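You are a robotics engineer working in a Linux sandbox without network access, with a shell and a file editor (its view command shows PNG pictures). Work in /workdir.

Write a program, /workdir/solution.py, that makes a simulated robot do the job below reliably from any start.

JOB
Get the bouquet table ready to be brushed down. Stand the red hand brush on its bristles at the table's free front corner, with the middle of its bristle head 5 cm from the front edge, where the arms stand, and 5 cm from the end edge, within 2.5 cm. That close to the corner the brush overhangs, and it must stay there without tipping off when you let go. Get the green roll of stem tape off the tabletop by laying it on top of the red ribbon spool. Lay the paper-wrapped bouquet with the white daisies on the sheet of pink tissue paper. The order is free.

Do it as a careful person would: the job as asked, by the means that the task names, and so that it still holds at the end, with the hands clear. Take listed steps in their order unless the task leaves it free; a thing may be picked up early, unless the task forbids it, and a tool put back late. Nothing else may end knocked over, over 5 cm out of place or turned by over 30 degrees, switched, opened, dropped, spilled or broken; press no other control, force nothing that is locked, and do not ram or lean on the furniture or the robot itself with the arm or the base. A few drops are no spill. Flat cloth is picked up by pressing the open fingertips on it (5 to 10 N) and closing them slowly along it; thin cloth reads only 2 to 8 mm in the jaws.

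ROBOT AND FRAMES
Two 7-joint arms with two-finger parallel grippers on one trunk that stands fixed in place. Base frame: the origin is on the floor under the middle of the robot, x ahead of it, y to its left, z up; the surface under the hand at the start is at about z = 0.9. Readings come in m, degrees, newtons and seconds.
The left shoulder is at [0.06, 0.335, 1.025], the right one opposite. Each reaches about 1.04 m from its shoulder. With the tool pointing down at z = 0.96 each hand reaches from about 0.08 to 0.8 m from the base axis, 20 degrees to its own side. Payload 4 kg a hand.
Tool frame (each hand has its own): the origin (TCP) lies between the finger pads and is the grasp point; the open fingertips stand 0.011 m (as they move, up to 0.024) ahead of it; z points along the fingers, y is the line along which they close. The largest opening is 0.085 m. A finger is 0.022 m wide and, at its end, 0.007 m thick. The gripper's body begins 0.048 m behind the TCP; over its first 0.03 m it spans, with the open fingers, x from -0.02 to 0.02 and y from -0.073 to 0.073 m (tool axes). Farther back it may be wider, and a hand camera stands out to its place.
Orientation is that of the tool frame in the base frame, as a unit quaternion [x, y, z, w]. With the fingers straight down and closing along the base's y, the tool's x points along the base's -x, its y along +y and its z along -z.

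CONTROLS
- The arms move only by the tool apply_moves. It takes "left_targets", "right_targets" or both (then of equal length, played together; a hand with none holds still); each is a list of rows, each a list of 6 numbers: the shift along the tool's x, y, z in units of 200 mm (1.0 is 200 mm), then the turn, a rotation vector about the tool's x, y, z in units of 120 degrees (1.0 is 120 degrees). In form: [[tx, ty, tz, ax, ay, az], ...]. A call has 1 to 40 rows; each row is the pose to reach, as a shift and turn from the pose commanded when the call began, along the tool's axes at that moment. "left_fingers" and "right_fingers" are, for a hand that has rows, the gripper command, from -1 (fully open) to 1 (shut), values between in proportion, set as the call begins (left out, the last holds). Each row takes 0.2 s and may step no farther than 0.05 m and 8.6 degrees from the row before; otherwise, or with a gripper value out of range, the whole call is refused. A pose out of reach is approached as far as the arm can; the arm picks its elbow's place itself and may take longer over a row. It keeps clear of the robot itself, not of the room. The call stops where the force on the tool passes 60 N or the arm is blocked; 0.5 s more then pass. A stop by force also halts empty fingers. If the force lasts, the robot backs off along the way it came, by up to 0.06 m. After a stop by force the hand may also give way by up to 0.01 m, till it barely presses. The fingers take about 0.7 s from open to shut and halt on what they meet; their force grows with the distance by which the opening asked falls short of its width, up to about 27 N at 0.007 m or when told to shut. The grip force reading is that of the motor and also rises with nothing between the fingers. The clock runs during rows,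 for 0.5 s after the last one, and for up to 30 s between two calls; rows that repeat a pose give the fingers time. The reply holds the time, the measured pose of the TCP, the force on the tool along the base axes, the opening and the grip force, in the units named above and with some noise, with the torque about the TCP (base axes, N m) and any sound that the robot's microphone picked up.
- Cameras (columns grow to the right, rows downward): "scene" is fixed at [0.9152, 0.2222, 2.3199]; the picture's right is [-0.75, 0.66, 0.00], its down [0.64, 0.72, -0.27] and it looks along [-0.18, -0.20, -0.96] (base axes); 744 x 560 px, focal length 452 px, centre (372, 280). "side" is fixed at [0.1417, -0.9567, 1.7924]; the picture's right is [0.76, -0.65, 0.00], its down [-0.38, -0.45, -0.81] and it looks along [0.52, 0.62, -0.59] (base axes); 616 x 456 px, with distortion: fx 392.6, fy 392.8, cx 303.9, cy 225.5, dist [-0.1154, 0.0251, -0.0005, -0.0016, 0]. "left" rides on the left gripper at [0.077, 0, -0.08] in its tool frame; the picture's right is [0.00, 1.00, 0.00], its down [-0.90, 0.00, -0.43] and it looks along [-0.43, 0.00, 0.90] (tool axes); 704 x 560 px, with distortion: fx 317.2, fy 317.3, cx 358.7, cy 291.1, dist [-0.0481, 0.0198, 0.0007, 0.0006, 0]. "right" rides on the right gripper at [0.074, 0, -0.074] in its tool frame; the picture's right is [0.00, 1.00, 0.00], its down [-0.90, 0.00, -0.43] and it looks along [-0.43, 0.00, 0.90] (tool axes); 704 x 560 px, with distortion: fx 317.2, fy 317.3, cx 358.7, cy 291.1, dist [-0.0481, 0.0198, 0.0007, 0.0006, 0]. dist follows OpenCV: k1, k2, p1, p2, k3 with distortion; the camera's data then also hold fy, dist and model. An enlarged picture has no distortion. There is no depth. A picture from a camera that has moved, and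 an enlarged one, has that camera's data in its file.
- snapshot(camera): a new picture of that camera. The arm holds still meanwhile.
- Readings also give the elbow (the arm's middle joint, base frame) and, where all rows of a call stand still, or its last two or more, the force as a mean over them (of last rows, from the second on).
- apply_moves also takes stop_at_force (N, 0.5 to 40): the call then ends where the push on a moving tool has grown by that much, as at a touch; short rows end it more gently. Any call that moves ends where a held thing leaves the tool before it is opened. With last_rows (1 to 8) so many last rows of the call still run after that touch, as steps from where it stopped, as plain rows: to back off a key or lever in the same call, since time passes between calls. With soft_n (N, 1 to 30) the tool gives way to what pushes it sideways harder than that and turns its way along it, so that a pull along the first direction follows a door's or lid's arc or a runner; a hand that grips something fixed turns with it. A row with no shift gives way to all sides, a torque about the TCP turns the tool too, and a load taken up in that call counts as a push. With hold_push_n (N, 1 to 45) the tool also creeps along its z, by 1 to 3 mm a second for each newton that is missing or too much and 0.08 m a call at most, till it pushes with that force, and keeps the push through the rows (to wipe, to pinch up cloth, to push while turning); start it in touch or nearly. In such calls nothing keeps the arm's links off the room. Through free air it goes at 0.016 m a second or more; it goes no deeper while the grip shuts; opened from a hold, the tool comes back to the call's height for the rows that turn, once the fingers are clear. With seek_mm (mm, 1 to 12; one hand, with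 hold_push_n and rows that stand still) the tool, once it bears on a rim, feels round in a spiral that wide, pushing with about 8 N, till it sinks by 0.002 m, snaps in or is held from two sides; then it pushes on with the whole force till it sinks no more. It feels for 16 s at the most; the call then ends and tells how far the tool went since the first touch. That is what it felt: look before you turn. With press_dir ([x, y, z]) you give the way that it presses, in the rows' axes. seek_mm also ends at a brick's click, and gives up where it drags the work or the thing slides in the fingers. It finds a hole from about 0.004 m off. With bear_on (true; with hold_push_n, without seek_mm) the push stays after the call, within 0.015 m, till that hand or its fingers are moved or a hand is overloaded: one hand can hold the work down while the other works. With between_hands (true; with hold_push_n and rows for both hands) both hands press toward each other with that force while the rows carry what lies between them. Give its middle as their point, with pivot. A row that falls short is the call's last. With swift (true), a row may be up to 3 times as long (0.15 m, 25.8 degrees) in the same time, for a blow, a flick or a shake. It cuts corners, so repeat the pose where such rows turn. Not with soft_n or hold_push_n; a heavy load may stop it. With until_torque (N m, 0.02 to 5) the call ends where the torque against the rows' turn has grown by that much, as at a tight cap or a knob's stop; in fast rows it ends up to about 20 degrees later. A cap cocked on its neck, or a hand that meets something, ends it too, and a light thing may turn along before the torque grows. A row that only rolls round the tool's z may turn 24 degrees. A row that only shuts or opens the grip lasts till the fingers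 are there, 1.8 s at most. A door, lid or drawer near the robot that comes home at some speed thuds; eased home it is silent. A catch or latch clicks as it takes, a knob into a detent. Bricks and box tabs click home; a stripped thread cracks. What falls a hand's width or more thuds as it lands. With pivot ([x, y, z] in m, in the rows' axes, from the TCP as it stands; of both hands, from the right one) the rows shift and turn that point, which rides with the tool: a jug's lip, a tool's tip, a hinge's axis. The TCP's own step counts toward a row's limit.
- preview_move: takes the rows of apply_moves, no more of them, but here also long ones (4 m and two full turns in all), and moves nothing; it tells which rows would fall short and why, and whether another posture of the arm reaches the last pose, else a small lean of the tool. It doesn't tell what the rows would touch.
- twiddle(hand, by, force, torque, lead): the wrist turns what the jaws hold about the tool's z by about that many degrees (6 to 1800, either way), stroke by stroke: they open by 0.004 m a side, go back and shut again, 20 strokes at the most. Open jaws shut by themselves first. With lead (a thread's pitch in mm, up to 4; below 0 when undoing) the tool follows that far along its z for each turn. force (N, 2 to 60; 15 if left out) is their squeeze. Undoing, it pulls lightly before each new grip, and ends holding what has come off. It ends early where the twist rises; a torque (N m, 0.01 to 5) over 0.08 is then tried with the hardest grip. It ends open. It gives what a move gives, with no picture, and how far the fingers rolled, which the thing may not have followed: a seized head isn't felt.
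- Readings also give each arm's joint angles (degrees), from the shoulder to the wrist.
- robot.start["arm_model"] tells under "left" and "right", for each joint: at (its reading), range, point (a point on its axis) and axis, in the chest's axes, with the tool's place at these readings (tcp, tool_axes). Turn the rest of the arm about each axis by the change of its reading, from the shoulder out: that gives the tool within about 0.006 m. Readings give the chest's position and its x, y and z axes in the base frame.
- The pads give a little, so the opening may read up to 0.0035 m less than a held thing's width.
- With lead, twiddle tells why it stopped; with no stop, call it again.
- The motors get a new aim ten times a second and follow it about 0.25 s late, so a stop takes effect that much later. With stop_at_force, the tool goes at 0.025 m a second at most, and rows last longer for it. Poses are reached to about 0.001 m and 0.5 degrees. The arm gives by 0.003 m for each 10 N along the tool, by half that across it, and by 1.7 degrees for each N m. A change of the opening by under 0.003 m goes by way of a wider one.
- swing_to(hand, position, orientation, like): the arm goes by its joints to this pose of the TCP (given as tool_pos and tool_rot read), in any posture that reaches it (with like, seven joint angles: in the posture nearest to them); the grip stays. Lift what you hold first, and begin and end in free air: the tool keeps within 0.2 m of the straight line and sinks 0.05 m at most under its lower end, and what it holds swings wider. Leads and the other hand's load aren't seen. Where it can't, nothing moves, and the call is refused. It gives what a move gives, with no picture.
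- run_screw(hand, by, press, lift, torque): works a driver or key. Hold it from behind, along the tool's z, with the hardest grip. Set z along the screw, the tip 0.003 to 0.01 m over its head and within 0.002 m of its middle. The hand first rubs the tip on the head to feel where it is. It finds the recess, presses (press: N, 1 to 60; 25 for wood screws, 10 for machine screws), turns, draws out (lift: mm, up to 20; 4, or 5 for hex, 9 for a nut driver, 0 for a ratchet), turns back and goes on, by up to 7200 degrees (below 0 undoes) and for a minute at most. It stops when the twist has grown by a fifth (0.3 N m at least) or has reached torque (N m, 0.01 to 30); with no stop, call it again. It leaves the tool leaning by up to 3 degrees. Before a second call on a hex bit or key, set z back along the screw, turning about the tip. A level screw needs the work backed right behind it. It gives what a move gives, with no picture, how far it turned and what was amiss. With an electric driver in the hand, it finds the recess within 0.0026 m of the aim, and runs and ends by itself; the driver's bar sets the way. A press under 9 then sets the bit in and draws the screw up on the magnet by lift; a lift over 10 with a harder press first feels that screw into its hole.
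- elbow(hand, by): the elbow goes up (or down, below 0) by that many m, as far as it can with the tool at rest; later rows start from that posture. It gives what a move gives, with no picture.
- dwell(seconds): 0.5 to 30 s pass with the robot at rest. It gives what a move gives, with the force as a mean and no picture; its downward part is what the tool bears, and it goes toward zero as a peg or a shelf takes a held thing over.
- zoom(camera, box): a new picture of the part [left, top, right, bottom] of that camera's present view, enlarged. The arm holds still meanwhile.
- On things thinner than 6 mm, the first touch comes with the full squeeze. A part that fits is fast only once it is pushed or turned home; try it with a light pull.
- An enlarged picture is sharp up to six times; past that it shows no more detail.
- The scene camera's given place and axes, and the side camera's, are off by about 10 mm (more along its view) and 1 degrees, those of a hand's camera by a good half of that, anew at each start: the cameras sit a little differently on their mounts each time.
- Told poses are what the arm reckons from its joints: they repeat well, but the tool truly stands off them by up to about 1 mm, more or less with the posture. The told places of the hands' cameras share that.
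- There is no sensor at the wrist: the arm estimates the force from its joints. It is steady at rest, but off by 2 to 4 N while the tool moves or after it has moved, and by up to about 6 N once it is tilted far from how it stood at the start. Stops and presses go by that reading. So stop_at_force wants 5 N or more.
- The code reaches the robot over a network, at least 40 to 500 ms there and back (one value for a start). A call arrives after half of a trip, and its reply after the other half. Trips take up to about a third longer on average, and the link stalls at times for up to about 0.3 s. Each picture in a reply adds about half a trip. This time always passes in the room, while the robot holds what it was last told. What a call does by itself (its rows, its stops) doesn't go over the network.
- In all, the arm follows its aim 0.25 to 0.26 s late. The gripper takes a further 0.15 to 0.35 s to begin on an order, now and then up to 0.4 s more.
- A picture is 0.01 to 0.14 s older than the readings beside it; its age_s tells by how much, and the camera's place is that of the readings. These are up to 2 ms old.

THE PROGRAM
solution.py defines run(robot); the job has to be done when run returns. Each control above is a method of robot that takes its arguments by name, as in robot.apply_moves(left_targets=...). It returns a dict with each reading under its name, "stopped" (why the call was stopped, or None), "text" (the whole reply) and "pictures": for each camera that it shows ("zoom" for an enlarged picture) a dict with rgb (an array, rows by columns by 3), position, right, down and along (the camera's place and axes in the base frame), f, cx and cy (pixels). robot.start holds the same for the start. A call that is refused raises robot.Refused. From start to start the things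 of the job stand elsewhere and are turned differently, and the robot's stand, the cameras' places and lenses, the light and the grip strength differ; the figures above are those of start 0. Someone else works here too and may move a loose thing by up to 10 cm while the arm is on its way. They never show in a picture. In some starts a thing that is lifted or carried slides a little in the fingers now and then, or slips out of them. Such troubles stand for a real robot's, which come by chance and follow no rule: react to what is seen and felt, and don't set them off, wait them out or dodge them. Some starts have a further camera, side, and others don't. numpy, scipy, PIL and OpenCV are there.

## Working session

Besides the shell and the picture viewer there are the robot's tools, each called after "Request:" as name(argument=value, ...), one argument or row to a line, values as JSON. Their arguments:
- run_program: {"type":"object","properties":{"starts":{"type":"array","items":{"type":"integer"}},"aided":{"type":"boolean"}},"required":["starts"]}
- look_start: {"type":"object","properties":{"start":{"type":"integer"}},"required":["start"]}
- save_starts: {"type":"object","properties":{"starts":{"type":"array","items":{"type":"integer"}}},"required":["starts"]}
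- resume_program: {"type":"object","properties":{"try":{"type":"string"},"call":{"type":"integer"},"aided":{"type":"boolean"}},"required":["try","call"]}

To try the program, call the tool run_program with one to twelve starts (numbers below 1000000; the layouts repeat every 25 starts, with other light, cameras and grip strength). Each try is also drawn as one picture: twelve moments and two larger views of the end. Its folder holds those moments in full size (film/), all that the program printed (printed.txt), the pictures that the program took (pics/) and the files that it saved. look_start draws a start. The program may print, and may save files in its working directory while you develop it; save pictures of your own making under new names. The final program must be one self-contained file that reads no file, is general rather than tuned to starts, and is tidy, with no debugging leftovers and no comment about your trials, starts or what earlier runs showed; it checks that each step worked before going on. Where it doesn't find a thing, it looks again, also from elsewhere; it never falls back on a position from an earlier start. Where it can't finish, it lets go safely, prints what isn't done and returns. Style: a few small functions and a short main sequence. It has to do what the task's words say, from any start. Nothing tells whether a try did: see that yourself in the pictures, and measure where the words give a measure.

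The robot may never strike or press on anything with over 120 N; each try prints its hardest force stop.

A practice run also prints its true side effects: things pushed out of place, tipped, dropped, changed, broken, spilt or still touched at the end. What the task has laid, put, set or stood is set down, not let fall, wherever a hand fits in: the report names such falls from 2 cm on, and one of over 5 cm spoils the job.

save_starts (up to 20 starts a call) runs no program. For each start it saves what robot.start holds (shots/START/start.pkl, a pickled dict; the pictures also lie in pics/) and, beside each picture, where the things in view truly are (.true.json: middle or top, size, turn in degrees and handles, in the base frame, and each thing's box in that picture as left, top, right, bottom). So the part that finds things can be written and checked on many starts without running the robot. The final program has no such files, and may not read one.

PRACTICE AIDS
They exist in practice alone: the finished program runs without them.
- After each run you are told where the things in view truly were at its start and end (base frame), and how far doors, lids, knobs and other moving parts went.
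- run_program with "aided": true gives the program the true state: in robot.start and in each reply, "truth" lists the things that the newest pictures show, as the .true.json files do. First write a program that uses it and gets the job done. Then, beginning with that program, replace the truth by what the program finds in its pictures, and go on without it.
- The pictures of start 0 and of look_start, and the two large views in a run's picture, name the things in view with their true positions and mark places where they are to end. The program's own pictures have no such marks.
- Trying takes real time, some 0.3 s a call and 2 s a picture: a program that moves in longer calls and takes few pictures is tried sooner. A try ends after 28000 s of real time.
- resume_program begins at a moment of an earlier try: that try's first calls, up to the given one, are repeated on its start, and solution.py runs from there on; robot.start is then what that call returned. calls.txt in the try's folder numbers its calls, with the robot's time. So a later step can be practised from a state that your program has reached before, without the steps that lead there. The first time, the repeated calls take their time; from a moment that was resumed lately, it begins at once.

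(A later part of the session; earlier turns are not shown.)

Request:
run_program(
  starts=[81,87,100,101,102,103,104,107,108,109,110,111],
  aided=true,
)

```text
start 81: the program ran to its end; ended at 201 s after 81 calls; force stops 0; side effects: none; picture: runs/013_start81/film.png
truly, at the start (base frame, m): hand brush middle [0.44, 0.339, 0.939], turned 90.0 degrees; bouquet table middle [0.635, -0.36, 0.45], turned -90.0 degrees; stem tape middle [0.337, 0.212, 0.906], turned -27.0 degrees; new ribbon spool middle [0.548, 0.292, 0.92], turned 84.0 degrees; wrapped daisy bouquet middle [0.876, -0.559, 1.028], turned -90.0 degrees; tissue paper middle [0.42, -0.1, 0.9], its own corners [[0.26, 0.1, 0.9], [0.26, -0.3, 0.9], [0.58, -0.3, 0.9], [0.58, 0.1, 0.9]], 100% lying open; box lid middle [0.72, 0.43, 0.972], turned -78.0 degrees; tape dispenser middle [0.7, 0.2, 0.936], turned -75.0 degrees; gift box middle [0.72, 0.43, 0.936], turned -78.0 degrees
truly, at the end (base frame, m): hand brush middle [0.316, 0.486, 0.939], turned 166.0 degrees; bouquet table middle [0.635, -0.36, 0.45], turned -90.0 degrees; stem tape middle [0.545, 0.292, 0.946], turned -26.0 degrees; new ribbon spool middle [0.548, 0.292, 0.92], turned 84.0 degrees; wrapped daisy bouquet middle [0.43, -0.087, 1.031], turned -46.0 degrees; tissue paper middle [0.42, -0.1, 0.9], its own corners [[0.26, 0.1, 0.9], [0.26, -0.3, 0.9], [0.58, -0.3, 0.9], [0.58, 0.1, 0.9]], 100% lying open

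start 87: the program ran to its end; ended at 243 s after 100 calls; force stops 0; side effects: none; picture: runs/013_start87/film.png
truly, at the start (base frame, m): hand brush middle [0.39, 0.289, 0.939], turned 90.0 degrees; bouquet table middle [0.585, -0.41, 0.45], turned -90.0 degrees; stem tape middle [0.254, 0.129, 0.906], turned 78.0 degrees; new ribbon spool middle [0.497, 0.166, 0.92], turned -173.0 degrees; wrapped daisy bouquet middle [0.826, -0.609, 1.028], turned -90.0 degrees; tissue paper middle [0.37, -0.15, 0.9], its own corners [[0.21, 0.05, 0.9], [0.21, -0.35, 0.9], [0.53, -0.35, 0.9], [0.53, 0.05, 0.9]], 100% lying open; tape dispenser middle [0.65, 0.15, 0.936], turned -75.0 degrees; box lid middle [0.67, 0.38, 0.972], turned -78.0 degrees; gift box middle [0.67, 0.38, 0.936], turned -78.0 degrees
truly, at the end (base frame, m): hand brush middle [0.253, 0.409, 0.939], turned 135.0 degrees; bouquet table middle [0.585, -0.41, 0.45], turned -90.0 degrees; stem tape middle [0.499, 0.165, 0.946], turned 79.0 degrees; new ribbon spool middle [0.497, 0.166, 0.92], turned -173.0 degrees; wrapped daisy bouquet middle [0.384, -0.137, 1.032], turned -46.0 degrees; tissue paper middle [0.37, -0.15, 0.9], its own corners [[0.21, 0.05, 0.9], [0.21, -0.35, 0.9], [0.53, -0.35, 0.9], [0.53, 0.05, 0.9]], 100% lying open

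start 100: the program ran to its end; ended at 186 s after 76 calls; force stops 0; side effects: none; picture: runs/013_start100/film.png
truly, at the start (base frame, m): hand brush middle [0.54, 0.439, 0.939], turned 90.0 degrees; bouquet table middle [0.735, -0.26, 0.45], turned -90.0 degrees; stem tape middle [0.442, 0.277, 0.906], turned -68.0 degrees; new ribbon spool middle [0.672, 0.341, 0.92], turned -173.0 degrees; wrapped daisy bouquet middle [0.976, -0.459, 1.028], turned -90.0 degrees; tissue paper middle [0.52, 0.0, 0.9], its own corners [[0.36, 0.2, 0.9], [0.36, -0.2, 0.9], [0.68, -0.2, 0.9], [0.68, 0.2, 0.9]], 100% lying open
truly, at the end (base frame, m): hand brush middle [0.404, 0.561, 0.939], turned 135.0 degrees; bouquet table middle [0.735, -0.26, 0.45], turned -90.0 degrees; stem tape middle [0.672, 0.341, 0.946], turned -68.0 degrees; new ribbon spool middle [0.672, 0.341, 0.92], turned -173.0 degrees; wrapped daisy bouquet middle [0.533, 0.01, 1.032], turned -45.0 degrees; tissue paper middle [0.521, 0.001, 0.9], its own corners [[0.362, 0.202, 0.9], [0.361, -0.198, 0.9], [0.68, -0.199, 0.9], [0.682, 0.201, 0.9]], 100% lying open

start 101: the program ran to its end; ended at 212 s after 75 calls; force stops 0; side effects: none; picture: runs/013_start101/film.png
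truly, at the start (base frame, m): hand brush middle [0.49, 0.389, 0.939], turned 90.0 degrees; bouquet table middle [0.685, -0.31, 0.45], turned -90.0 degrees; stem tape middle [0.377, 0.211, 0.906], turned -97.0 degrees; new ribbon spool middle [0.589, 0.339, 0.92], turned 149.0 degrees; wrapped daisy bouquet middle [0.926, -0.509, 1.028], turned -90.0 degrees; tissue paper middle [0.47, -0.05, 0.9], its own corners [[0.31, 0.15, 0.9], [0.31, -0.25, 0.9], [0.63, -0.25, 0.9], [0.63, 0.15, 0.9]], 100% lying open
truly, at the end (base frame, m): hand brush middle [0.363, 0.534, 0.939], turned 165.0 degrees; bouquet table middle [0.685, -0.31, 0.45], turned -90.0 degrees; stem tape middle [0.59, 0.336, 0.946], turned -97.0 degrees; new ribbon spool middle [0.589, 0.339, 0.92], turned 149.0 degrees; wrapped daisy bouquet middle [0.481, -0.043, 1.032], turned -45.0 degrees; tissue paper middle [0.47, -0.05, 0.9], its own corners [[0.31, 0.15, 0.9], [0.31, -0.25, 0.9], [0.63, -0.25, 0.9], [0.63, 0.15, 0.9]], 100% lying open

start 102: the program ran to its end; ended at 210 s after 75 calls; force stops 0; side effects: none; picture: runs/013_start102/film.png
truly, at the start (base frame, m): hand brush middle [0.49, 0.389, 0.939], turned 90.0 degrees; bouquet table middle [0.685, -0.31, 0.45], turned -90.0 degrees; stem tape middle [0.35, 0.217, 0.906], turned 101.0 degrees; new ribbon spool middle [0.603, 0.29, 0.92], turned -56.0 degrees; wrapped daisy bouquet middle [0.926, -0.509, 1.028], turned -90.0 degrees; tissue paper middle [0.47, -0.05, 0.9], its own corners [[0.31, 0.15, 0.9], [0.31, -0.25, 0.9], [0.63, -0.25, 0.9], [0.63, 0.15, 0.9]], 100% lying open
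truly, at the end (base frame, m): hand brush middle [0.37, 0.538, 0.939], turned 165.0 degrees; bouquet table middle [0.685, -0.31, 0.45], turned -90.0 degrees; stem tape middle [0.604, 0.29, 0.946], turned 101.0 degrees; new ribbon spool middle [0.603, 0.29, 0.92], turned -56.0 degrees; wrapped daisy bouquet middle [0.483, -0.041, 1.032], turned -47.0 degrees; tissue paper middle [0.47, -0.05, 0.9], its own corners [[0.31, 0.15, 0.9], [0.31, -0.25, 0.9], [0.63, -0.25, 0.9], [0.63, 0.15, 0.9]], 100% lying open

start 103: the program ran to its end; ended at 200 s after 76 calls; force stops 0; side effects: none; picture: runs/013_start103/film.png
truly, at the start (base frame, m): hand brush middle [0.39, 0.389, 0.939], turned 90.0 degrees; bouquet table middle [0.585, -0.31, 0.45], turned -90.0 degrees; stem tape middle [0.303, 0.232, 0.906], turned -43.0 degrees; new ribbon spool middle [0.505, 0.299, 0.92], turned -15.0 degrees; wrapped daisy bouquet middle [0.826, -0.509, 1.028], turned -90.0 degrees; tissue paper middle [0.37, -0.05, 0.9], its own corners [[0.21, 0.15, 0.9], [0.21, -0.25, 0.9], [0.53, -0.25, 0.9], [0.53, 0.15, 0.9]], 100% lying open; box lid middle [0.67, 0.48, 0.972], turned -78.0 degrees; tape dispenser middle [0.65, 0.25, 0.936], turned -75.0 degrees; gift box middle [0.67, 0.48, 0.936], turned -78.0 degrees
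truly, at the end (base frame, m): hand brush middle [0.267, 0.53, 0.939], turned 155.0 degrees; bouquet table middle [0.585, -0.31, 0.45], turned -90.0 degrees; stem tape middle [0.512, 0.294, 0.946], turned -43.0 degrees; new ribbon spool middle [0.505, 0.299, 0.92], turned -15.0 degrees; wrapped daisy bouquet middle [0.392, -0.042, 1.031], turned -43.0 degrees; tissue paper middle [0.37, -0.05, 0.9], its own corners [[0.21, 0.15, 0.9], [0.21, -0.25, 0.9], [0.53, -0.25, 0.9], [0.53, 0.15, 0.9]], 100% lying open

start 104: the program ran to its end; ended at 215 s after 87 calls; force stops 0; side effects: none; picture: runs/013_start104/film.png
truly, at the start (base frame, m): hand brush middle [0.39, 0.389, 0.939], turned 90.0 degrees; bouquet table middle [0.585, -0.31, 0.45], turned -90.0 degrees; stem tape middle [0.219, 0.217, 0.906], turned -50.0 degrees; new ribbon spool middle [0.53, 0.283, 0.92], turned -169.0 degrees; wrapped daisy bouquet middle [0.826, -0.508, 1.028], turned -90.0 degrees; tissue paper middle [0.37, -0.05, 0.9], its own corners [[0.21, 0.15, 0.9], [0.21, -0.25, 0.9], [0.53, -0.25, 0.9], [0.53, 0.15, 0.9]], 100% lying open; tape dispenser middle [0.65, 0.25, 0.936], turned -75.0 degrees
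truly, at the end (base frame, m): hand brush middle [0.253, 0.51, 0.939], turned 135.0 degrees; bouquet table middle [0.585, -0.31, 0.45], turned -90.0 degrees; stem tape middle [0.531, 0.284, 0.946], turned -50.0 degrees; new ribbon spool middle [0.53, 0.283, 0.92], turned -169.0 degrees; wrapped daisy bouquet middle [0.384, -0.032, 1.031], turned -46.0 degrees; tissue paper middle [0.37, -0.05, 0.9], its own corners [[0.21, 0.15, 0.9], [0.21, -0.25, 0.9], [0.53, -0.25, 0.9], [0.53, 0.15, 0.9]], 100% lying open

start 107: the program ran to its end; ended at 184 s after 81 calls; force stops 0; side effects: none; picture: runs/013_start107/film.png
truly, at the start (base frame, m): hand brush middle [0.39, 0.389, 0.939], turned 90.0 degrees; bouquet table middle [0.585, -0.31, 0.45], turned -90.0 degrees; stem tape middle [0.316, 0.302, 0.906], turned -95.0 degrees; new ribbon spool middle [0.486, 0.534, 0.92], turned -91.0 degrees; wrapped daisy bouquet middle [0.826, -0.509, 1.028], turned -90.0 degrees; tissue paper middle [0.37, -0.05, 0.9], its own corners [[0.21, 0.15, 0.9], [0.21, -0.25, 0.9], [0.53, -0.25, 0.9], [0.53, 0.15, 0.9]], 100% lying open; tape dispenser middle [0.65, 0.25, 0.936], turned -75.0 degrees; box lid middle [0.67, 0.48, 0.972], turned -78.0 degrees; gift box middle [0.67, 0.48, 0.936], turned -78.0 degrees
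truly, at the end (base frame, m): hand brush middle [0.26, 0.523, 0.939], turned 145.0 degrees; bouquet table middle [0.585, -0.31, 0.45], turned -90.0 degrees; stem tape middle [0.487, 0.532, 0.946], turned -95.0 degrees; new ribbon spool middle [0.486, 0.534, 0.92], turned -91.0 degrees; wrapped daisy bouquet middle [0.384, -0.034, 1.031], turned -46.0 degrees; tissue paper middle [0.37, -0.05, 0.9], its own corners [[0.21, 0.15, 0.9], [0.21, -0.25, 0.9], [0.53, -0.25, 0.9], [0.53, 0.15, 0.9]], 100% lying open
truly, parts that move: leaf shine spray trigger turns from 0 (shut) to 20 (open) degrees: -0 at the start, -0 to -0 on the way, -0 at the end

start 108: the program ran to its end; ended at 197 s after 82 calls; force stops 0; side effects: none; picture: runs/013_start108/film.png
truly, at the start (base frame, m): hand brush middle [0.39, 0.389, 0.939], turned 90.0 degrees; bouquet table middle [0.585, -0.31, 0.45], turned -90.0 degrees; stem tape middle [0.222, 0.278, 0.906], turned -152.0 degrees; new ribbon spool middle [0.504, 0.311, 0.92], turned -166.0 degrees; wrapped daisy bouquet middle [0.826, -0.509, 1.028], turned -90.0 degrees; tissue paper middle [0.37, -0.05, 0.9], its own corners [[0.21, 0.15, 0.9], [0.21, -0.25, 0.9], [0.53, -0.25, 0.9], [0.53, 0.15, 0.9]], 100% lying open; box lid middle [0.67, 0.48, 0.972], turned -78.0 degrees; tape dispenser middle [0.65, 0.25, 0.936], turned -75.0 degrees; gift box middle [0.67, 0.48, 0.936], turned -78.0 degrees
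truly, at the end (base frame, m): hand brush middle [0.27, 0.541, 0.939], turned 166.0 degrees; bouquet table middle [0.585, -0.31, 0.45], turned -90.0 degrees; stem tape middle [0.507, 0.31, 0.946], turned -156.0 degrees; new ribbon spool middle [0.504, 0.311, 0.92], turned -166.0 degrees; wrapped daisy bouquet middle [0.378, -0.037, 1.032], turned -43.0 degrees; tissue paper middle [0.37, -0.05, 0.9], its own corners [[0.21, 0.15, 0.9], [0.21, -0.25, 0.9], [0.53, -0.25, 0.9], [0.53, 0.15, 0.9]], 100% lying open

start 109: the program ran to its end; ended at 194 s after 75 calls; force stops 0; side effects: none; picture: runs/013_start109/film.png
truly, at the start (base frame, m): hand brush middle [0.39, 0.489, 0.939], turned 90.0 degrees; bouquet table middle [0.585, -0.21, 0.45], turned -90.0 degrees; stem tape middle [0.314, 0.349, 0.906], turned 108.0 degrees; new ribbon spool middle [0.496, 0.532, 0.92], turned -89.0 degrees; wrapped daisy bouquet middle [0.826, -0.408, 1.028], turned -90.0 degrees; tissue paper middle [0.37, 0.05, 0.9], its own corners [[0.21, 0.25, 0.9], [0.21, -0.15, 0.9], [0.53, -0.15, 0.9], [0.53, 0.25, 0.9]], 100% lying open; tape dispenser middle [0.65, 0.35, 0.936], turned -75.0 degrees
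truly, at the end (base frame, m): hand brush middle [0.247, 0.606, 0.939], turned 125.0 degrees; bouquet table middle [0.585, -0.21, 0.45], turned -90.0 degrees; stem tape middle [0.498, 0.531, 0.946], turned 108.0 degrees; new ribbon spool middle [0.496, 0.532, 0.92], turned -89.0 degrees; wrapped daisy bouquet middle [0.384, 0.062, 1.031], turned -45.0 degrees; tissue paper middle [0.37, 0.05, 0.9], its own corners [[0.21, 0.25, 0.9], [0.21, -0.15, 0.9], [0.53, -0.15, 0.9], [0.53, 0.25, 0.9]], 100% lying open
truly, parts that move: leaf shine spray trigger turns from 0 (shut) to 20 (open) degrees: -0 at the start, -0 to -0 on the way, -0 at the end

start 110: the program ran to its end; ended at 188 s after 75 calls; force stops 0; side effects: none; picture: runs/013_start110/film.png
truly, at the start (base frame, m): hand brush middle [0.54, 0.389, 0.939], turned 90.0 degrees; bouquet table middle [0.735, -0.31, 0.45], turned -90.0 degrees; stem tape middle [0.366, 0.32, 0.906], turned -116.0 degrees; new ribbon spool middle [0.623, 0.472, 0.92], turned -92.0 degrees; wrapped daisy bouquet middle [0.976, -0.509, 1.028], turned -90.0 degrees; tissue paper middle [0.52, -0.05, 0.9], its own corners [[0.36, 0.15, 0.9], [0.36, -0.25, 0.9], [0.68, -0.25, 0.9], [0.68, 0.15, 0.9]], 100% lying open
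truly, at the end (base frame, m): hand brush middle [0.398, 0.505, 0.939], turned 125.0 degrees; bouquet table middle [0.735, -0.31, 0.45], turned -90.0 degrees; stem tape middle [0.621, 0.47, 0.946], turned -116.0 degrees; new ribbon spool middle [0.623, 0.472, 0.92], turned -92.0 degrees; wrapped daisy bouquet middle [0.533, -0.039, 1.031], turned -45.0 degrees; tissue paper middle [0.521, -0.049, 0.9], its own corners [[0.361, 0.15, 0.9], [0.361, -0.249, 0.9], [0.681, -0.249, 0.9], [0.68, 0.151, 0.9]], 100% lying open

start 111: the program ran to its end; ended at 792 s after 349 calls; force stops 0; side effects: none; picture: runs/013_start111/film.png
truly, at the start (base frame, m): hand brush middle [0.39, 0.389, 0.939], turned 90.0 degrees; bouquet table middle [0.585, -0.31, 0.45], turned -90.0 degrees; stem tape middle [0.311, 0.248, 0.906], turned -55.0 degrees; new ribbon spool middle [0.483, 0.412, 0.92], turned -101.0 degrees; wrapped daisy bouquet middle [0.826, -0.508, 1.028], turned -90.0 degrees; tissue paper middle [0.37, -0.05, 0.9], its own corners [[0.21, 0.15, 0.9], [0.21, -0.25, 0.9], [0.53, -0.25, 0.9], [0.53, 0.15, 0.9]], 100% lying open; tape dispenser middle [0.65, 0.25, 0.936], turned -75.0 degrees
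truly, at the end (base frame, m): hand brush middle [0.225, 0.495, 0.939], turned 105.0 degrees; bouquet table middle [0.585, -0.31, 0.45], turned -90.0 degrees; stem tape middle [0.486, 0.414, 0.946], turned -53.0 degrees; new ribbon spool middle [0.483, 0.412, 0.92], turned -101.0 degrees; wrapped daisy bouquet middle [0.383, -0.032, 1.032], turned -45.0 degrees; tissue paper middle [0.37, -0.05, 0.9], its own corners [[0.21, 0.15, 0.9], [0.21, -0.25, 0.9], [0.53, -0.25, 0.9], [0.53, 0.15, 0.9]], 100% lying open
Trying to stand the brush at the corner: what the hand made for is not where it was
Trying to stand the brush at the corner: what the hand made for is not where it was
Trying to stand the brush at the corner: what the hand made for is not where it was
Trying to lay the tape on the spool: what the hand made for is not where it was
Trying to lay the tape on the spool: what the hand made for is not where it was
Trying to lay the tape on the spool: there was no room for the hand
Trying to lay the bouquet on the tissue: stopped in row 23 (right hand): the held thing left the tool; the commanded pose is now the measured one
```

```bash
cd /workdir && ls && ls runs | tail -30 && wc -l src/*.py && cat dev/lg.sh dev/build.sh
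```

```text
__pycache__
dev
pics
runs
shots
solution.py
src
start0
011_start31
011_start33
011_start36
011_start37
011_start50
011_start51
012_start75
012_start76
012_start77
012_start78
012_start79
012_start80
012_start81
012_start82
012_start83
012_start84
012_start85
012_start86
013_start100
013_start101
013_start102
013_start103
013_start104
013_start107
013_start108
013_start109
013_start110
013_start111
013_start81
013_start87
   90 src/a_head.py
  145 src/b_cam.py
  125 src/c_find.py
   66 src/d_bouq.py
  105 src/e_arm.py
   46 src/f_room.py
   95 src/g_hand.py
  157 src/h_job.py
  829 total
#!/bin/bash
# usage: lg.sh RUN [from to]
sed 's/  left_mean.*//; s/; the comm.*//; s/stopped in row \([0-9]*\) ([a-z ]*): /STOP \1 /; s/the force on the tool changed.*/touch/; s/, /,/g; s/apply //' /workdir/runs/$1/log.txt | awk -v a=${2:-0} -v b=${3:-9999} '/^[0-9]/{n=$1} n>=a&&n<=b' | grep -v snapshot | cut -c1-190
#!/bin/bash
# usage: build.sh files...   (solution.py = concatenation)
cd /workdir; cat "$@" > solution.py; python3 -m py_compile solution.py; date
```

```bash
cd /workdir && cat src/a_head.py src/b_cam.py src/c_find.py
```

```text
"""Get the bouquet table ready: brush at the corner, tape on the spool, bouquet on the tissue.

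Everything is found with the hand cameras. The left arm handles the brush and the tape, the right
arm the bouquet. Lengths are in m and angles in degrees, in the base frame unless said otherwise.
"""
from contextlib import contextmanager
from dataclasses import dataclass, replace

import cv2
import numpy as np
from scipy import ndimage
from scipy.optimize import least_squares
from scipy.spatial.transform import Rotation

TABLE_Z = 0.9
UP = np.array([0.0, 0.0, 1.0])


class Trouble(Exception):
    """A step did not go as planned."""


# ---------------------------------------------------------------- geometry

def unit(vector):
    vector = np.asarray(vector, float)
    return vector / np.linalg.norm(vector, axis=-1, keepdims=True)


def heading(degrees):
    """Level unit vector that points the given way."""
    return np.array([np.cos(np.radians(degrees)), np.sin(np.radians(degrees)), 0.0])


def bearing(vector):
    return float(np.degrees(np.arctan2(vector[1], vector[0])))


def wrapped(degrees):
    return (degrees + 180.0) % 360.0 - 180.0


def turn_about(axis, degrees):
    return Rotation.from_rotvec(unit(axis) * degrees, degrees=True).as_matrix()


def at_height(point, z):
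    return np.array([point[0], point[1], z])


def level_distance(a, b):
    return np.linalg.norm(a[..., :2] - b[..., :2], axis=-1)


def grid(*axes):
    """All combinations of the given values, one to a row."""
    return np.stack(np.meshgrid(*axes, indexing="ij"), axis=-1).reshape(-1, len(axes))


def ramp(values, zero_at, one_at):
    return np.clip((values - zero_at) / (one_at - zero_at), 0.0, 1.0)


def eased(count):
    """So many shares of a way, from just above 0 to 1, with a gentle start and end."""
    s = np.arange(1, count + 1) / count
    return s * s * (3 - 2 * s)


def tool_axes(fingers, camera_side):
    """Tool orientation from the way the fingers point and the side the camera is on."""
    z = unit(fingers)
    x = unit(camera_side - z * np.dot(camera_side, z))
    return np.column_stack([x, np.cross(z, x), z])


@dataclass
class Place:
    """Where a thing is: the origin of its axes at its foot, its turn, and how well it was matched."""
    point: np.ndarray
    turn: float = 0.0
    score: float = 0.0
    fallen: int = 0  # 1 or -1 if it has fallen over, its top toward its own y or -y

    def at(self, offsets):
        """Points given in the thing's own axes, in the base frame."""
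        return self.point + np.asarray(offsets, float) @ turn_about(UP, self.turn).T

    def shifted(self, offset):
        return Place(self.at(offset), self.turn)


# ---------------------------------------------------------------- hand cameras

FULL_OPENING = 0.085
WOOD_TONE = np.float32([0.19, 0.22, 0.0])  # the tabletop, which all other tones are judged against

# The outline of an open finger pad as the hand camera sees it: line segments in the tool frame.
PAD_OUTLINE = np.array([
    [[0.0110, 0.0490, 0.0015], [0.0110, 0.0490, 0.0065]],
    [[0.0095, 0.0480, 0.0095], [0.0095, 0.0440, 0.0095]],
    [[0.0065, 0.0425, 0.0110], [-0.0065, 0.0425, 0.0110]],
    [[-0.0110, 0.0426, 0.0060], [-0.0110, 0.0426, -0.0090]],
    [[-0.0110, 0.0426, -0.0110], [-0.0110, 0.0426, -0.0245]],
    [[-0.0107, 0.0434, -0.0262], [-0.0107, 0.0446, -0.0262]],
])
# What hides the view (tool frame): a finger's pad and links, measured from its tip, and the palm.
FINGER_HULLS = np.array([
    [[0.012, -0.001, 0.002], [-0.012, -0.001, 0.002], [0.012, 0.012, 0.002],
     [-0.012, -0.001, -0.040], [0.012, 0.016, -0.040]],
    [[-0.012, -0.001, -0.038], [0.016, 0.008, -0.034], [0.016, 0.040, -0.038],
     [0.016, 0.090, -0.075], [-0.020, -0.001, -0.070]],
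])
PALM_HULL = np.array([[-0.008, 0.12, -0.016], [-0.008, -0.12, -0.016],
                      [-0.008, 0.12, -0.07], [-0.008, -0.12, -0.07]])


def fingertip_lead(opening):
    """How far the fingertips stand ahead of the TCP; they swing forward on their links as they shut."""
    return float(np.sqrt(0.057 ** 2 - (opening / 2 - 0.0055) ** 2) - 0.0325)


def tones(rgb):
    """For each pixel, on a log scale: redness (red to green), warmth (green to blue) and light."""
    r, g, b = cv2.split(np.log(cv2.GaussianBlur(rgb.astype(np.float32), (0, 0), 1.0) + 8))
    return np.dstack([r - g, g - b, np.maximum(r, g)])


def colour_cast(rgb):
    """A camera's cast and exposure, from the tabletop: the warmest large area in the picture."""
    pixels = tones(rgb).reshape(-1, 3)
    pixels = pixels[(np.abs(pixels[:, 0] - WOOD_TONE[0]) < 0.18) & (pixels[:, 2] > np.median(pixels[:, 2]) - 0.4)]
    wood = np.median(pixels[pixels[:, 1] > np.percentile(pixels[:, 1], 75)], axis=0)
    for _ in range(3):
        wood = np.median(pixels[np.linalg.norm(pixels[:, :2] - wood[:2], axis=1) < 0.05], axis=0)
    return wood - WOOD_TONE


class View:
    """A picture with its camera model; `mount` is the camera's offset from its told place."""

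    def __init__(self, picture, mount=np.zeros(6)):
        told_axes = np.array([picture["right"], picture["down"], picture["along"]], float)
        self.eye = np.asarray(picture["position"], float) + mount[:3] @ told_axes
        self.axes = Rotation.from_rotvec(mount[3:]).as_matrix() @ told_axes
        self.focal = np.array([picture["f"], picture.get("fy", picture["f"])])
        self.centre = np.array([picture["cx"], picture["cy"]])
        self.distortion = np.array(picture.get("dist", np.zeros(5)), float)
        self.rgb = picture["rgb"]

    def project(self, points):
        """Pixels of points in the base frame; those out of sight land off the picture."""
        local = (np.asarray(points, float) - self.eye) @ self.axes.T
        depth = np.maximum(local[..., 2], 1e-6)
        x, y = np.clip(local[..., 0] / depth, -1.5, 1.5), np.clip(local[..., 1] / depth, -1.5, 1.5)
        k1, k2, p1, p2, k3 = self.distortion
        r2 = x * x + y * y
        radial = 1 + r2 * (k1 + r2 * (k2 + r2 * k3))
        bent = np.stack([x * radial + 2 * p1 * x * y + p2 * (r2 + 2 * x * x),
                         y * radial + 2 * p2 * x * y + p1 * (r2 + 2 * y * y)], axis=-1)
        return bent * self.focal + self.centre


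class Sight(View):
    """A hand camera's picture, sorted into colours; each is a map from 0 (not that colour) to 1."""

    def __init__(self, picture, mount, cast, position, axes, opening):
        super().__init__(picture, mount)
        self.clear = np.ones(self.rgb.shape[:2], np.float32)
        finger = FINGER_HULLS + [0.0, opening / 2, fingertip_lead(opening)]
        for part in (*finger, *finger * [1, -1, 1], PALM_HULL):
            pixels = self.project(part @ axes.T + position).astype(np.int32)
            cv2.fillConvexPoly(self.clear, cv2.convexHull(pixels), 0.0)

        redness, warmth, light = cv2.split(tones(self.rgb) - cast)
        red = ramp(redness, 0.35, 0.7)
        tissue = ramp(redness - warmth, 0.07, 0.15) * ramp(light, -0.7, -0.35) * (1 - red)
        wood = ramp(redness + warmth + 0.2 * light, 0.2, 0.28) * (1 - red)
        purple = ramp(redness, 0.3, 0.5) * ramp(warmth + 0.5 * redness, 0.1, -0.05)
        straw = ramp(redness, -0.03, 0.02) * ramp(redness, 0.14, 0.1) * ramp(warmth, 0.1, 0.16)
        self.colours = {
            "red": red,
            "red or straw": np.maximum(red, straw),
            "tissue": tissue,
            "purple": purple,
            "tabletop": np.maximum(wood, tissue),
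            "green": ramp(redness, 0.08, -0.08) * ramp(warmth, 0.05, 0.15),
            "white": ramp(redness + warmth, 0.3, 0.15) * ramp(light, -0.7, -0.35) * (1 - tissue),
            "pink": ramp(redness, 0.26, 0.38) * ramp(redness, 1.2, 0.95) * (1 - purple),
            "pale": ramp(redness, 0.17, 0.1) * ramp(light, -1.1, -0.7),
        }

    def shows(self, points):
        return bool(np.all(sample(self.clear, self.project(points)) > 0.5))


def sample(image, pixels):
    return ndimage.map_coordinates(image, [pixels[..., 1], pixels[..., 0]], order=1)


def pad_outline(position, axes):
    """Points on the outlines of both open pads, and a short step along the outline from each."""
    segments = np.concatenate([PAD_OUTLINE, PAD_OUTLINE[:, ::-1] * [1, -1, 1]]) @ axes.T + position
    spans = segments[:, 1] - segments[:, 0]
    points = segments[:, :1] + np.linspace(0, 1, 6)[:, None] * spans[:, None]
    return points.reshape(-1, 3), np.repeat(unit(spans) * 1e-4, 6, axis=0)


def fit_mount(picture, position, axes):
    """Where a hand camera truly sits, from the open pads in its picture; and the share that fits."""
    points, steps = pad_outline(position, axes)
    told = View(picture)
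    light = cv2.GaussianBlur(told.rgb.max(axis=2).astype(np.float32), (0, 0), 0.8)
    outward = unit(told.project(points + steps) - told.project(points))[:, ::-1] * [-1, 1]

    across = np.arange(-0.015, 0.0151, 0.0012)
    shifts = grid(across, across, np.arange(-0.032, 0.0321, 0.002))
    pixels = told.project(points - (shifts @ told.axes)[:, None])
    inside, outside = sample(light, pixels - 4 * outward), sample(light, pixels + 4 * outward)
    contrast = np.clip(np.log((outside + 10) / (inside + 10)), -0.4, 0.4).sum(axis=1)
    mount = np.r_[shifts[contrast.argmax()], 0.0, 0.0, 0.0]

    spread = np.array([0.005, 0.005, 0.015, 0.003, 0.003, 0.006])
    for reach in (7, 4):
        scans = View(picture, mount).project(points)[:, None] \
            + np.arange(-reach, reach, 0.25)[:, None] * outward[:, None]
        profile = sample(light, scans)
        edges = scans[np.arange(len(points)), (profile[:, 6:] - profile[:, :-6]).argmax(axis=1) + 3]

        def misfit(trial):
            return ((View(picture, trial).project(points) - edges) * outward).sum(axis=1)

        mount = least_squares(lambda trial: np.r_[misfit(trial), trial / spread], mount,
                              loss="soft_l1", x_scale=spread).x
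    return mount, float(np.mean(np.abs(misfit(mount)) < 1.2))


# ---------------------------------------------------------------- finding level shapes

SPOOL_HEIGHT = 0.04


@dataclass
class Shape:
    """A level outline of one colour, in a thing's own axes."""
    colour: str
    cover: str  # the colour of what may lie over it and hide a part
    height: float  # over the thing's foot
    depth: object  # depth(x, y): how far a point lies inside the outline
    radius: float
    edge: float  # the width of the bands inside and outside the outline that are compared
    least_score: float
    turns: range = range(1)
    landmarks: tuple = ((0, 0),)  # a match counts only if these points are in the picture


def box_depth(x, y, first, last, half_width):
    return np.minimum(np.minimum(x - first, last - x), half_width - np.abs(y))


# The brush's axes: from under the middle of its bristle head, x away from the handle.
BRUSH = Shape(
    "red", cover="", height=0.062, radius=0.207, edge=0.005, least_score=0.75,
    depth=lambda x, y: np.maximum(box_depth(x, y, -0.081, 0.076, 0.0175), box_depth(x, y, -0.207, 0.0, 0.012)),
    turns=range(0, 360, 3), landmarks=((0.05, 0), (-0.125, 0)))
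FALLEN_BRUSH = {
    side: replace(BRUSH, colour="red or straw", height=0.022, least_score=0.66, landmarks=((0, 0), (-0.125, 0)),
                  depth=lambda x, y, side=side: np.maximum(
                      box_depth(x, side * y + 0.0085, -0.08, 0.078, 0.0305),
                      box_depth(x, side * y + 0.07 * x - 0.014, -0.203, -0.053, 0.01)))
    for side in (1, -1)}
TAPE = Shape(
    "green", cover="red", height=0.01, radius=0.033, edge=0.004, least_score=0.5,
    depth=lambda x, y: 0.0095 - np.abs(np.hypot(x, y) - 0.024),
    landmarks=((0.02, 0), (-0.02, 0), (0, 0.02), (0, -0.02)))
SPOOL = Shape(
    "white", cover="green", height=SPOOL_HEIGHT, radius=0.05, edge=0.005, least_score=0.62,
    depth=lambda x, y: 0.05 - np.hypot(x, y))
TISSUE = Shape(
    "tissue", cover="white", height=0.0, radius=0.26, edge=0.012, least_score=0.5,
    depth=lambda x, y: box_depth(x, y, -0.2, 0.2, 0.16),
    turns=range(0, 180, 5), landmarks=((0.2, 0), (-0.2, 0), (0, 0.16), (0, -0.16)))
CORNER = Shape(
    "tabletop", cover="red", height=0.0, radius=0.22, edge=0.01, least_score=0.8,
    depth=lambda x, y: np.minimum(x, -y),
    turns=range(-15, 16, 5), landmarks=((-0.02, -0.02), (0.02, 0.02)))


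def best_match(sight, shape, foot, turns, middle, half_span, cell):
    """Slide the outline over a top view of its colour and return where it fits best."""
    ticks = np.arange(-half_span, half_span, cell)
    ground = grid(middle[0] + ticks, middle[1] + ticks, [foot]).reshape(len(ticks), len(ticks), 3)
    pixels = sight.project(ground + shape.height * UP).astype(np.float32)
    uncovered = sight.clear * (1 - sight.colours.get(shape.cover, 0))
    clear = cv2.remap(uncovered, pixels, None, cv2.INTER_LINEAR)
    evidence = (2 * cv2.remap(sight.colours[shape.colour], pixels, None, cv2.INTER_LINEAR) - 1) * clear

    half = int((shape.radius + 3 * shape.edge) / cell)
    x, y = np.mgrid[-half:half + 1, -half:half + 1] * cell
    best = Place(at_height(middle, foot), score=-1.0)
    for turn in turns:
        c, s, _ = heading(turn)
        depth = shape.depth(c * x + s * y, c * y - s * x) / shape.edge
        weight = (depth * np.exp(-depth ** 2 / 2)).astype(np.float32)
        score = 0.0
        for sign in (1, -1):
            band = np.maximum(sign * weight, 0)
            agrees, seen = (cv2.filter2D(image, -1, band / band.sum(), borderType=cv2.BORDER_CONSTANT)
                            for image in (sign * evidence, clear))
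            score = score + 0.5 * agrees / np.maximum(seen, 0.6)
        peak = np.unravel_index(score.argmax(), score.shape)
        if score[peak] > best.score:
            best = Place(ground[peak], float(wrapped(turn)), float(score[peak]))
    return best


def find_shape(sight, shape, foot=TABLE_Z):
    """The shape's place, searched coarsely and then finely; None if it isn't in sight."""
    cell = 0.8 * shape.edge
    half_span = min(0.7, 0.1 + shape.radius + 1.3 * (sight.eye[2] - foot - shape.height))
    rough = best_match(sight, shape, foot, shape.turns, sight.eye, half_span, cell)
    turns = rough.turn + np.arange(-3.0, 3.1) if len(shape.turns) > 1 else shape.turns
    place = best_match(sight, shape, foot, turns, rough.point, shape.radius + 6 * shape.edge, cell / 4)
    in_sight = sight.shows(place.at([(x, y, shape.height) for x, y in shape.landmarks]))
    return place if in_sight and place.score >= shape.least_score else None


def find_standing_brush(sight):
    return find_shape(sight, BRUSH)


def find_fallen_brush(sight):
    places = [replace(place, fallen=side) for side, shape in FALLEN_BRUSH.items()
              if (place := find_shape(sight, shape))]
    return max(places, key=lambda place: place.score, default=None)


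def find_brush(sight):
    return find_standing_brush(sight) or find_fallen_brush(sight)


def find_spool(sight):
    return find_shape(sight, SPOOL)


def find_tissue(sight):
    return find_shape(sight, TISSUE)


def find_corner(sight):
    return find_shape(sight, CORNER)


def find_tape(sight):
    """The roll of tape, be it on the spool or on the table."""
    spool = find_spool(sight)
    raised = spool and find_shape(sight, TAPE, TABLE_Z + SPOOL_HEIGHT)
    if raised and level_distance(raised.point, spool.point) < SPOOL.radius:
        return raised
    return find_shape(sight, TAPE)
```

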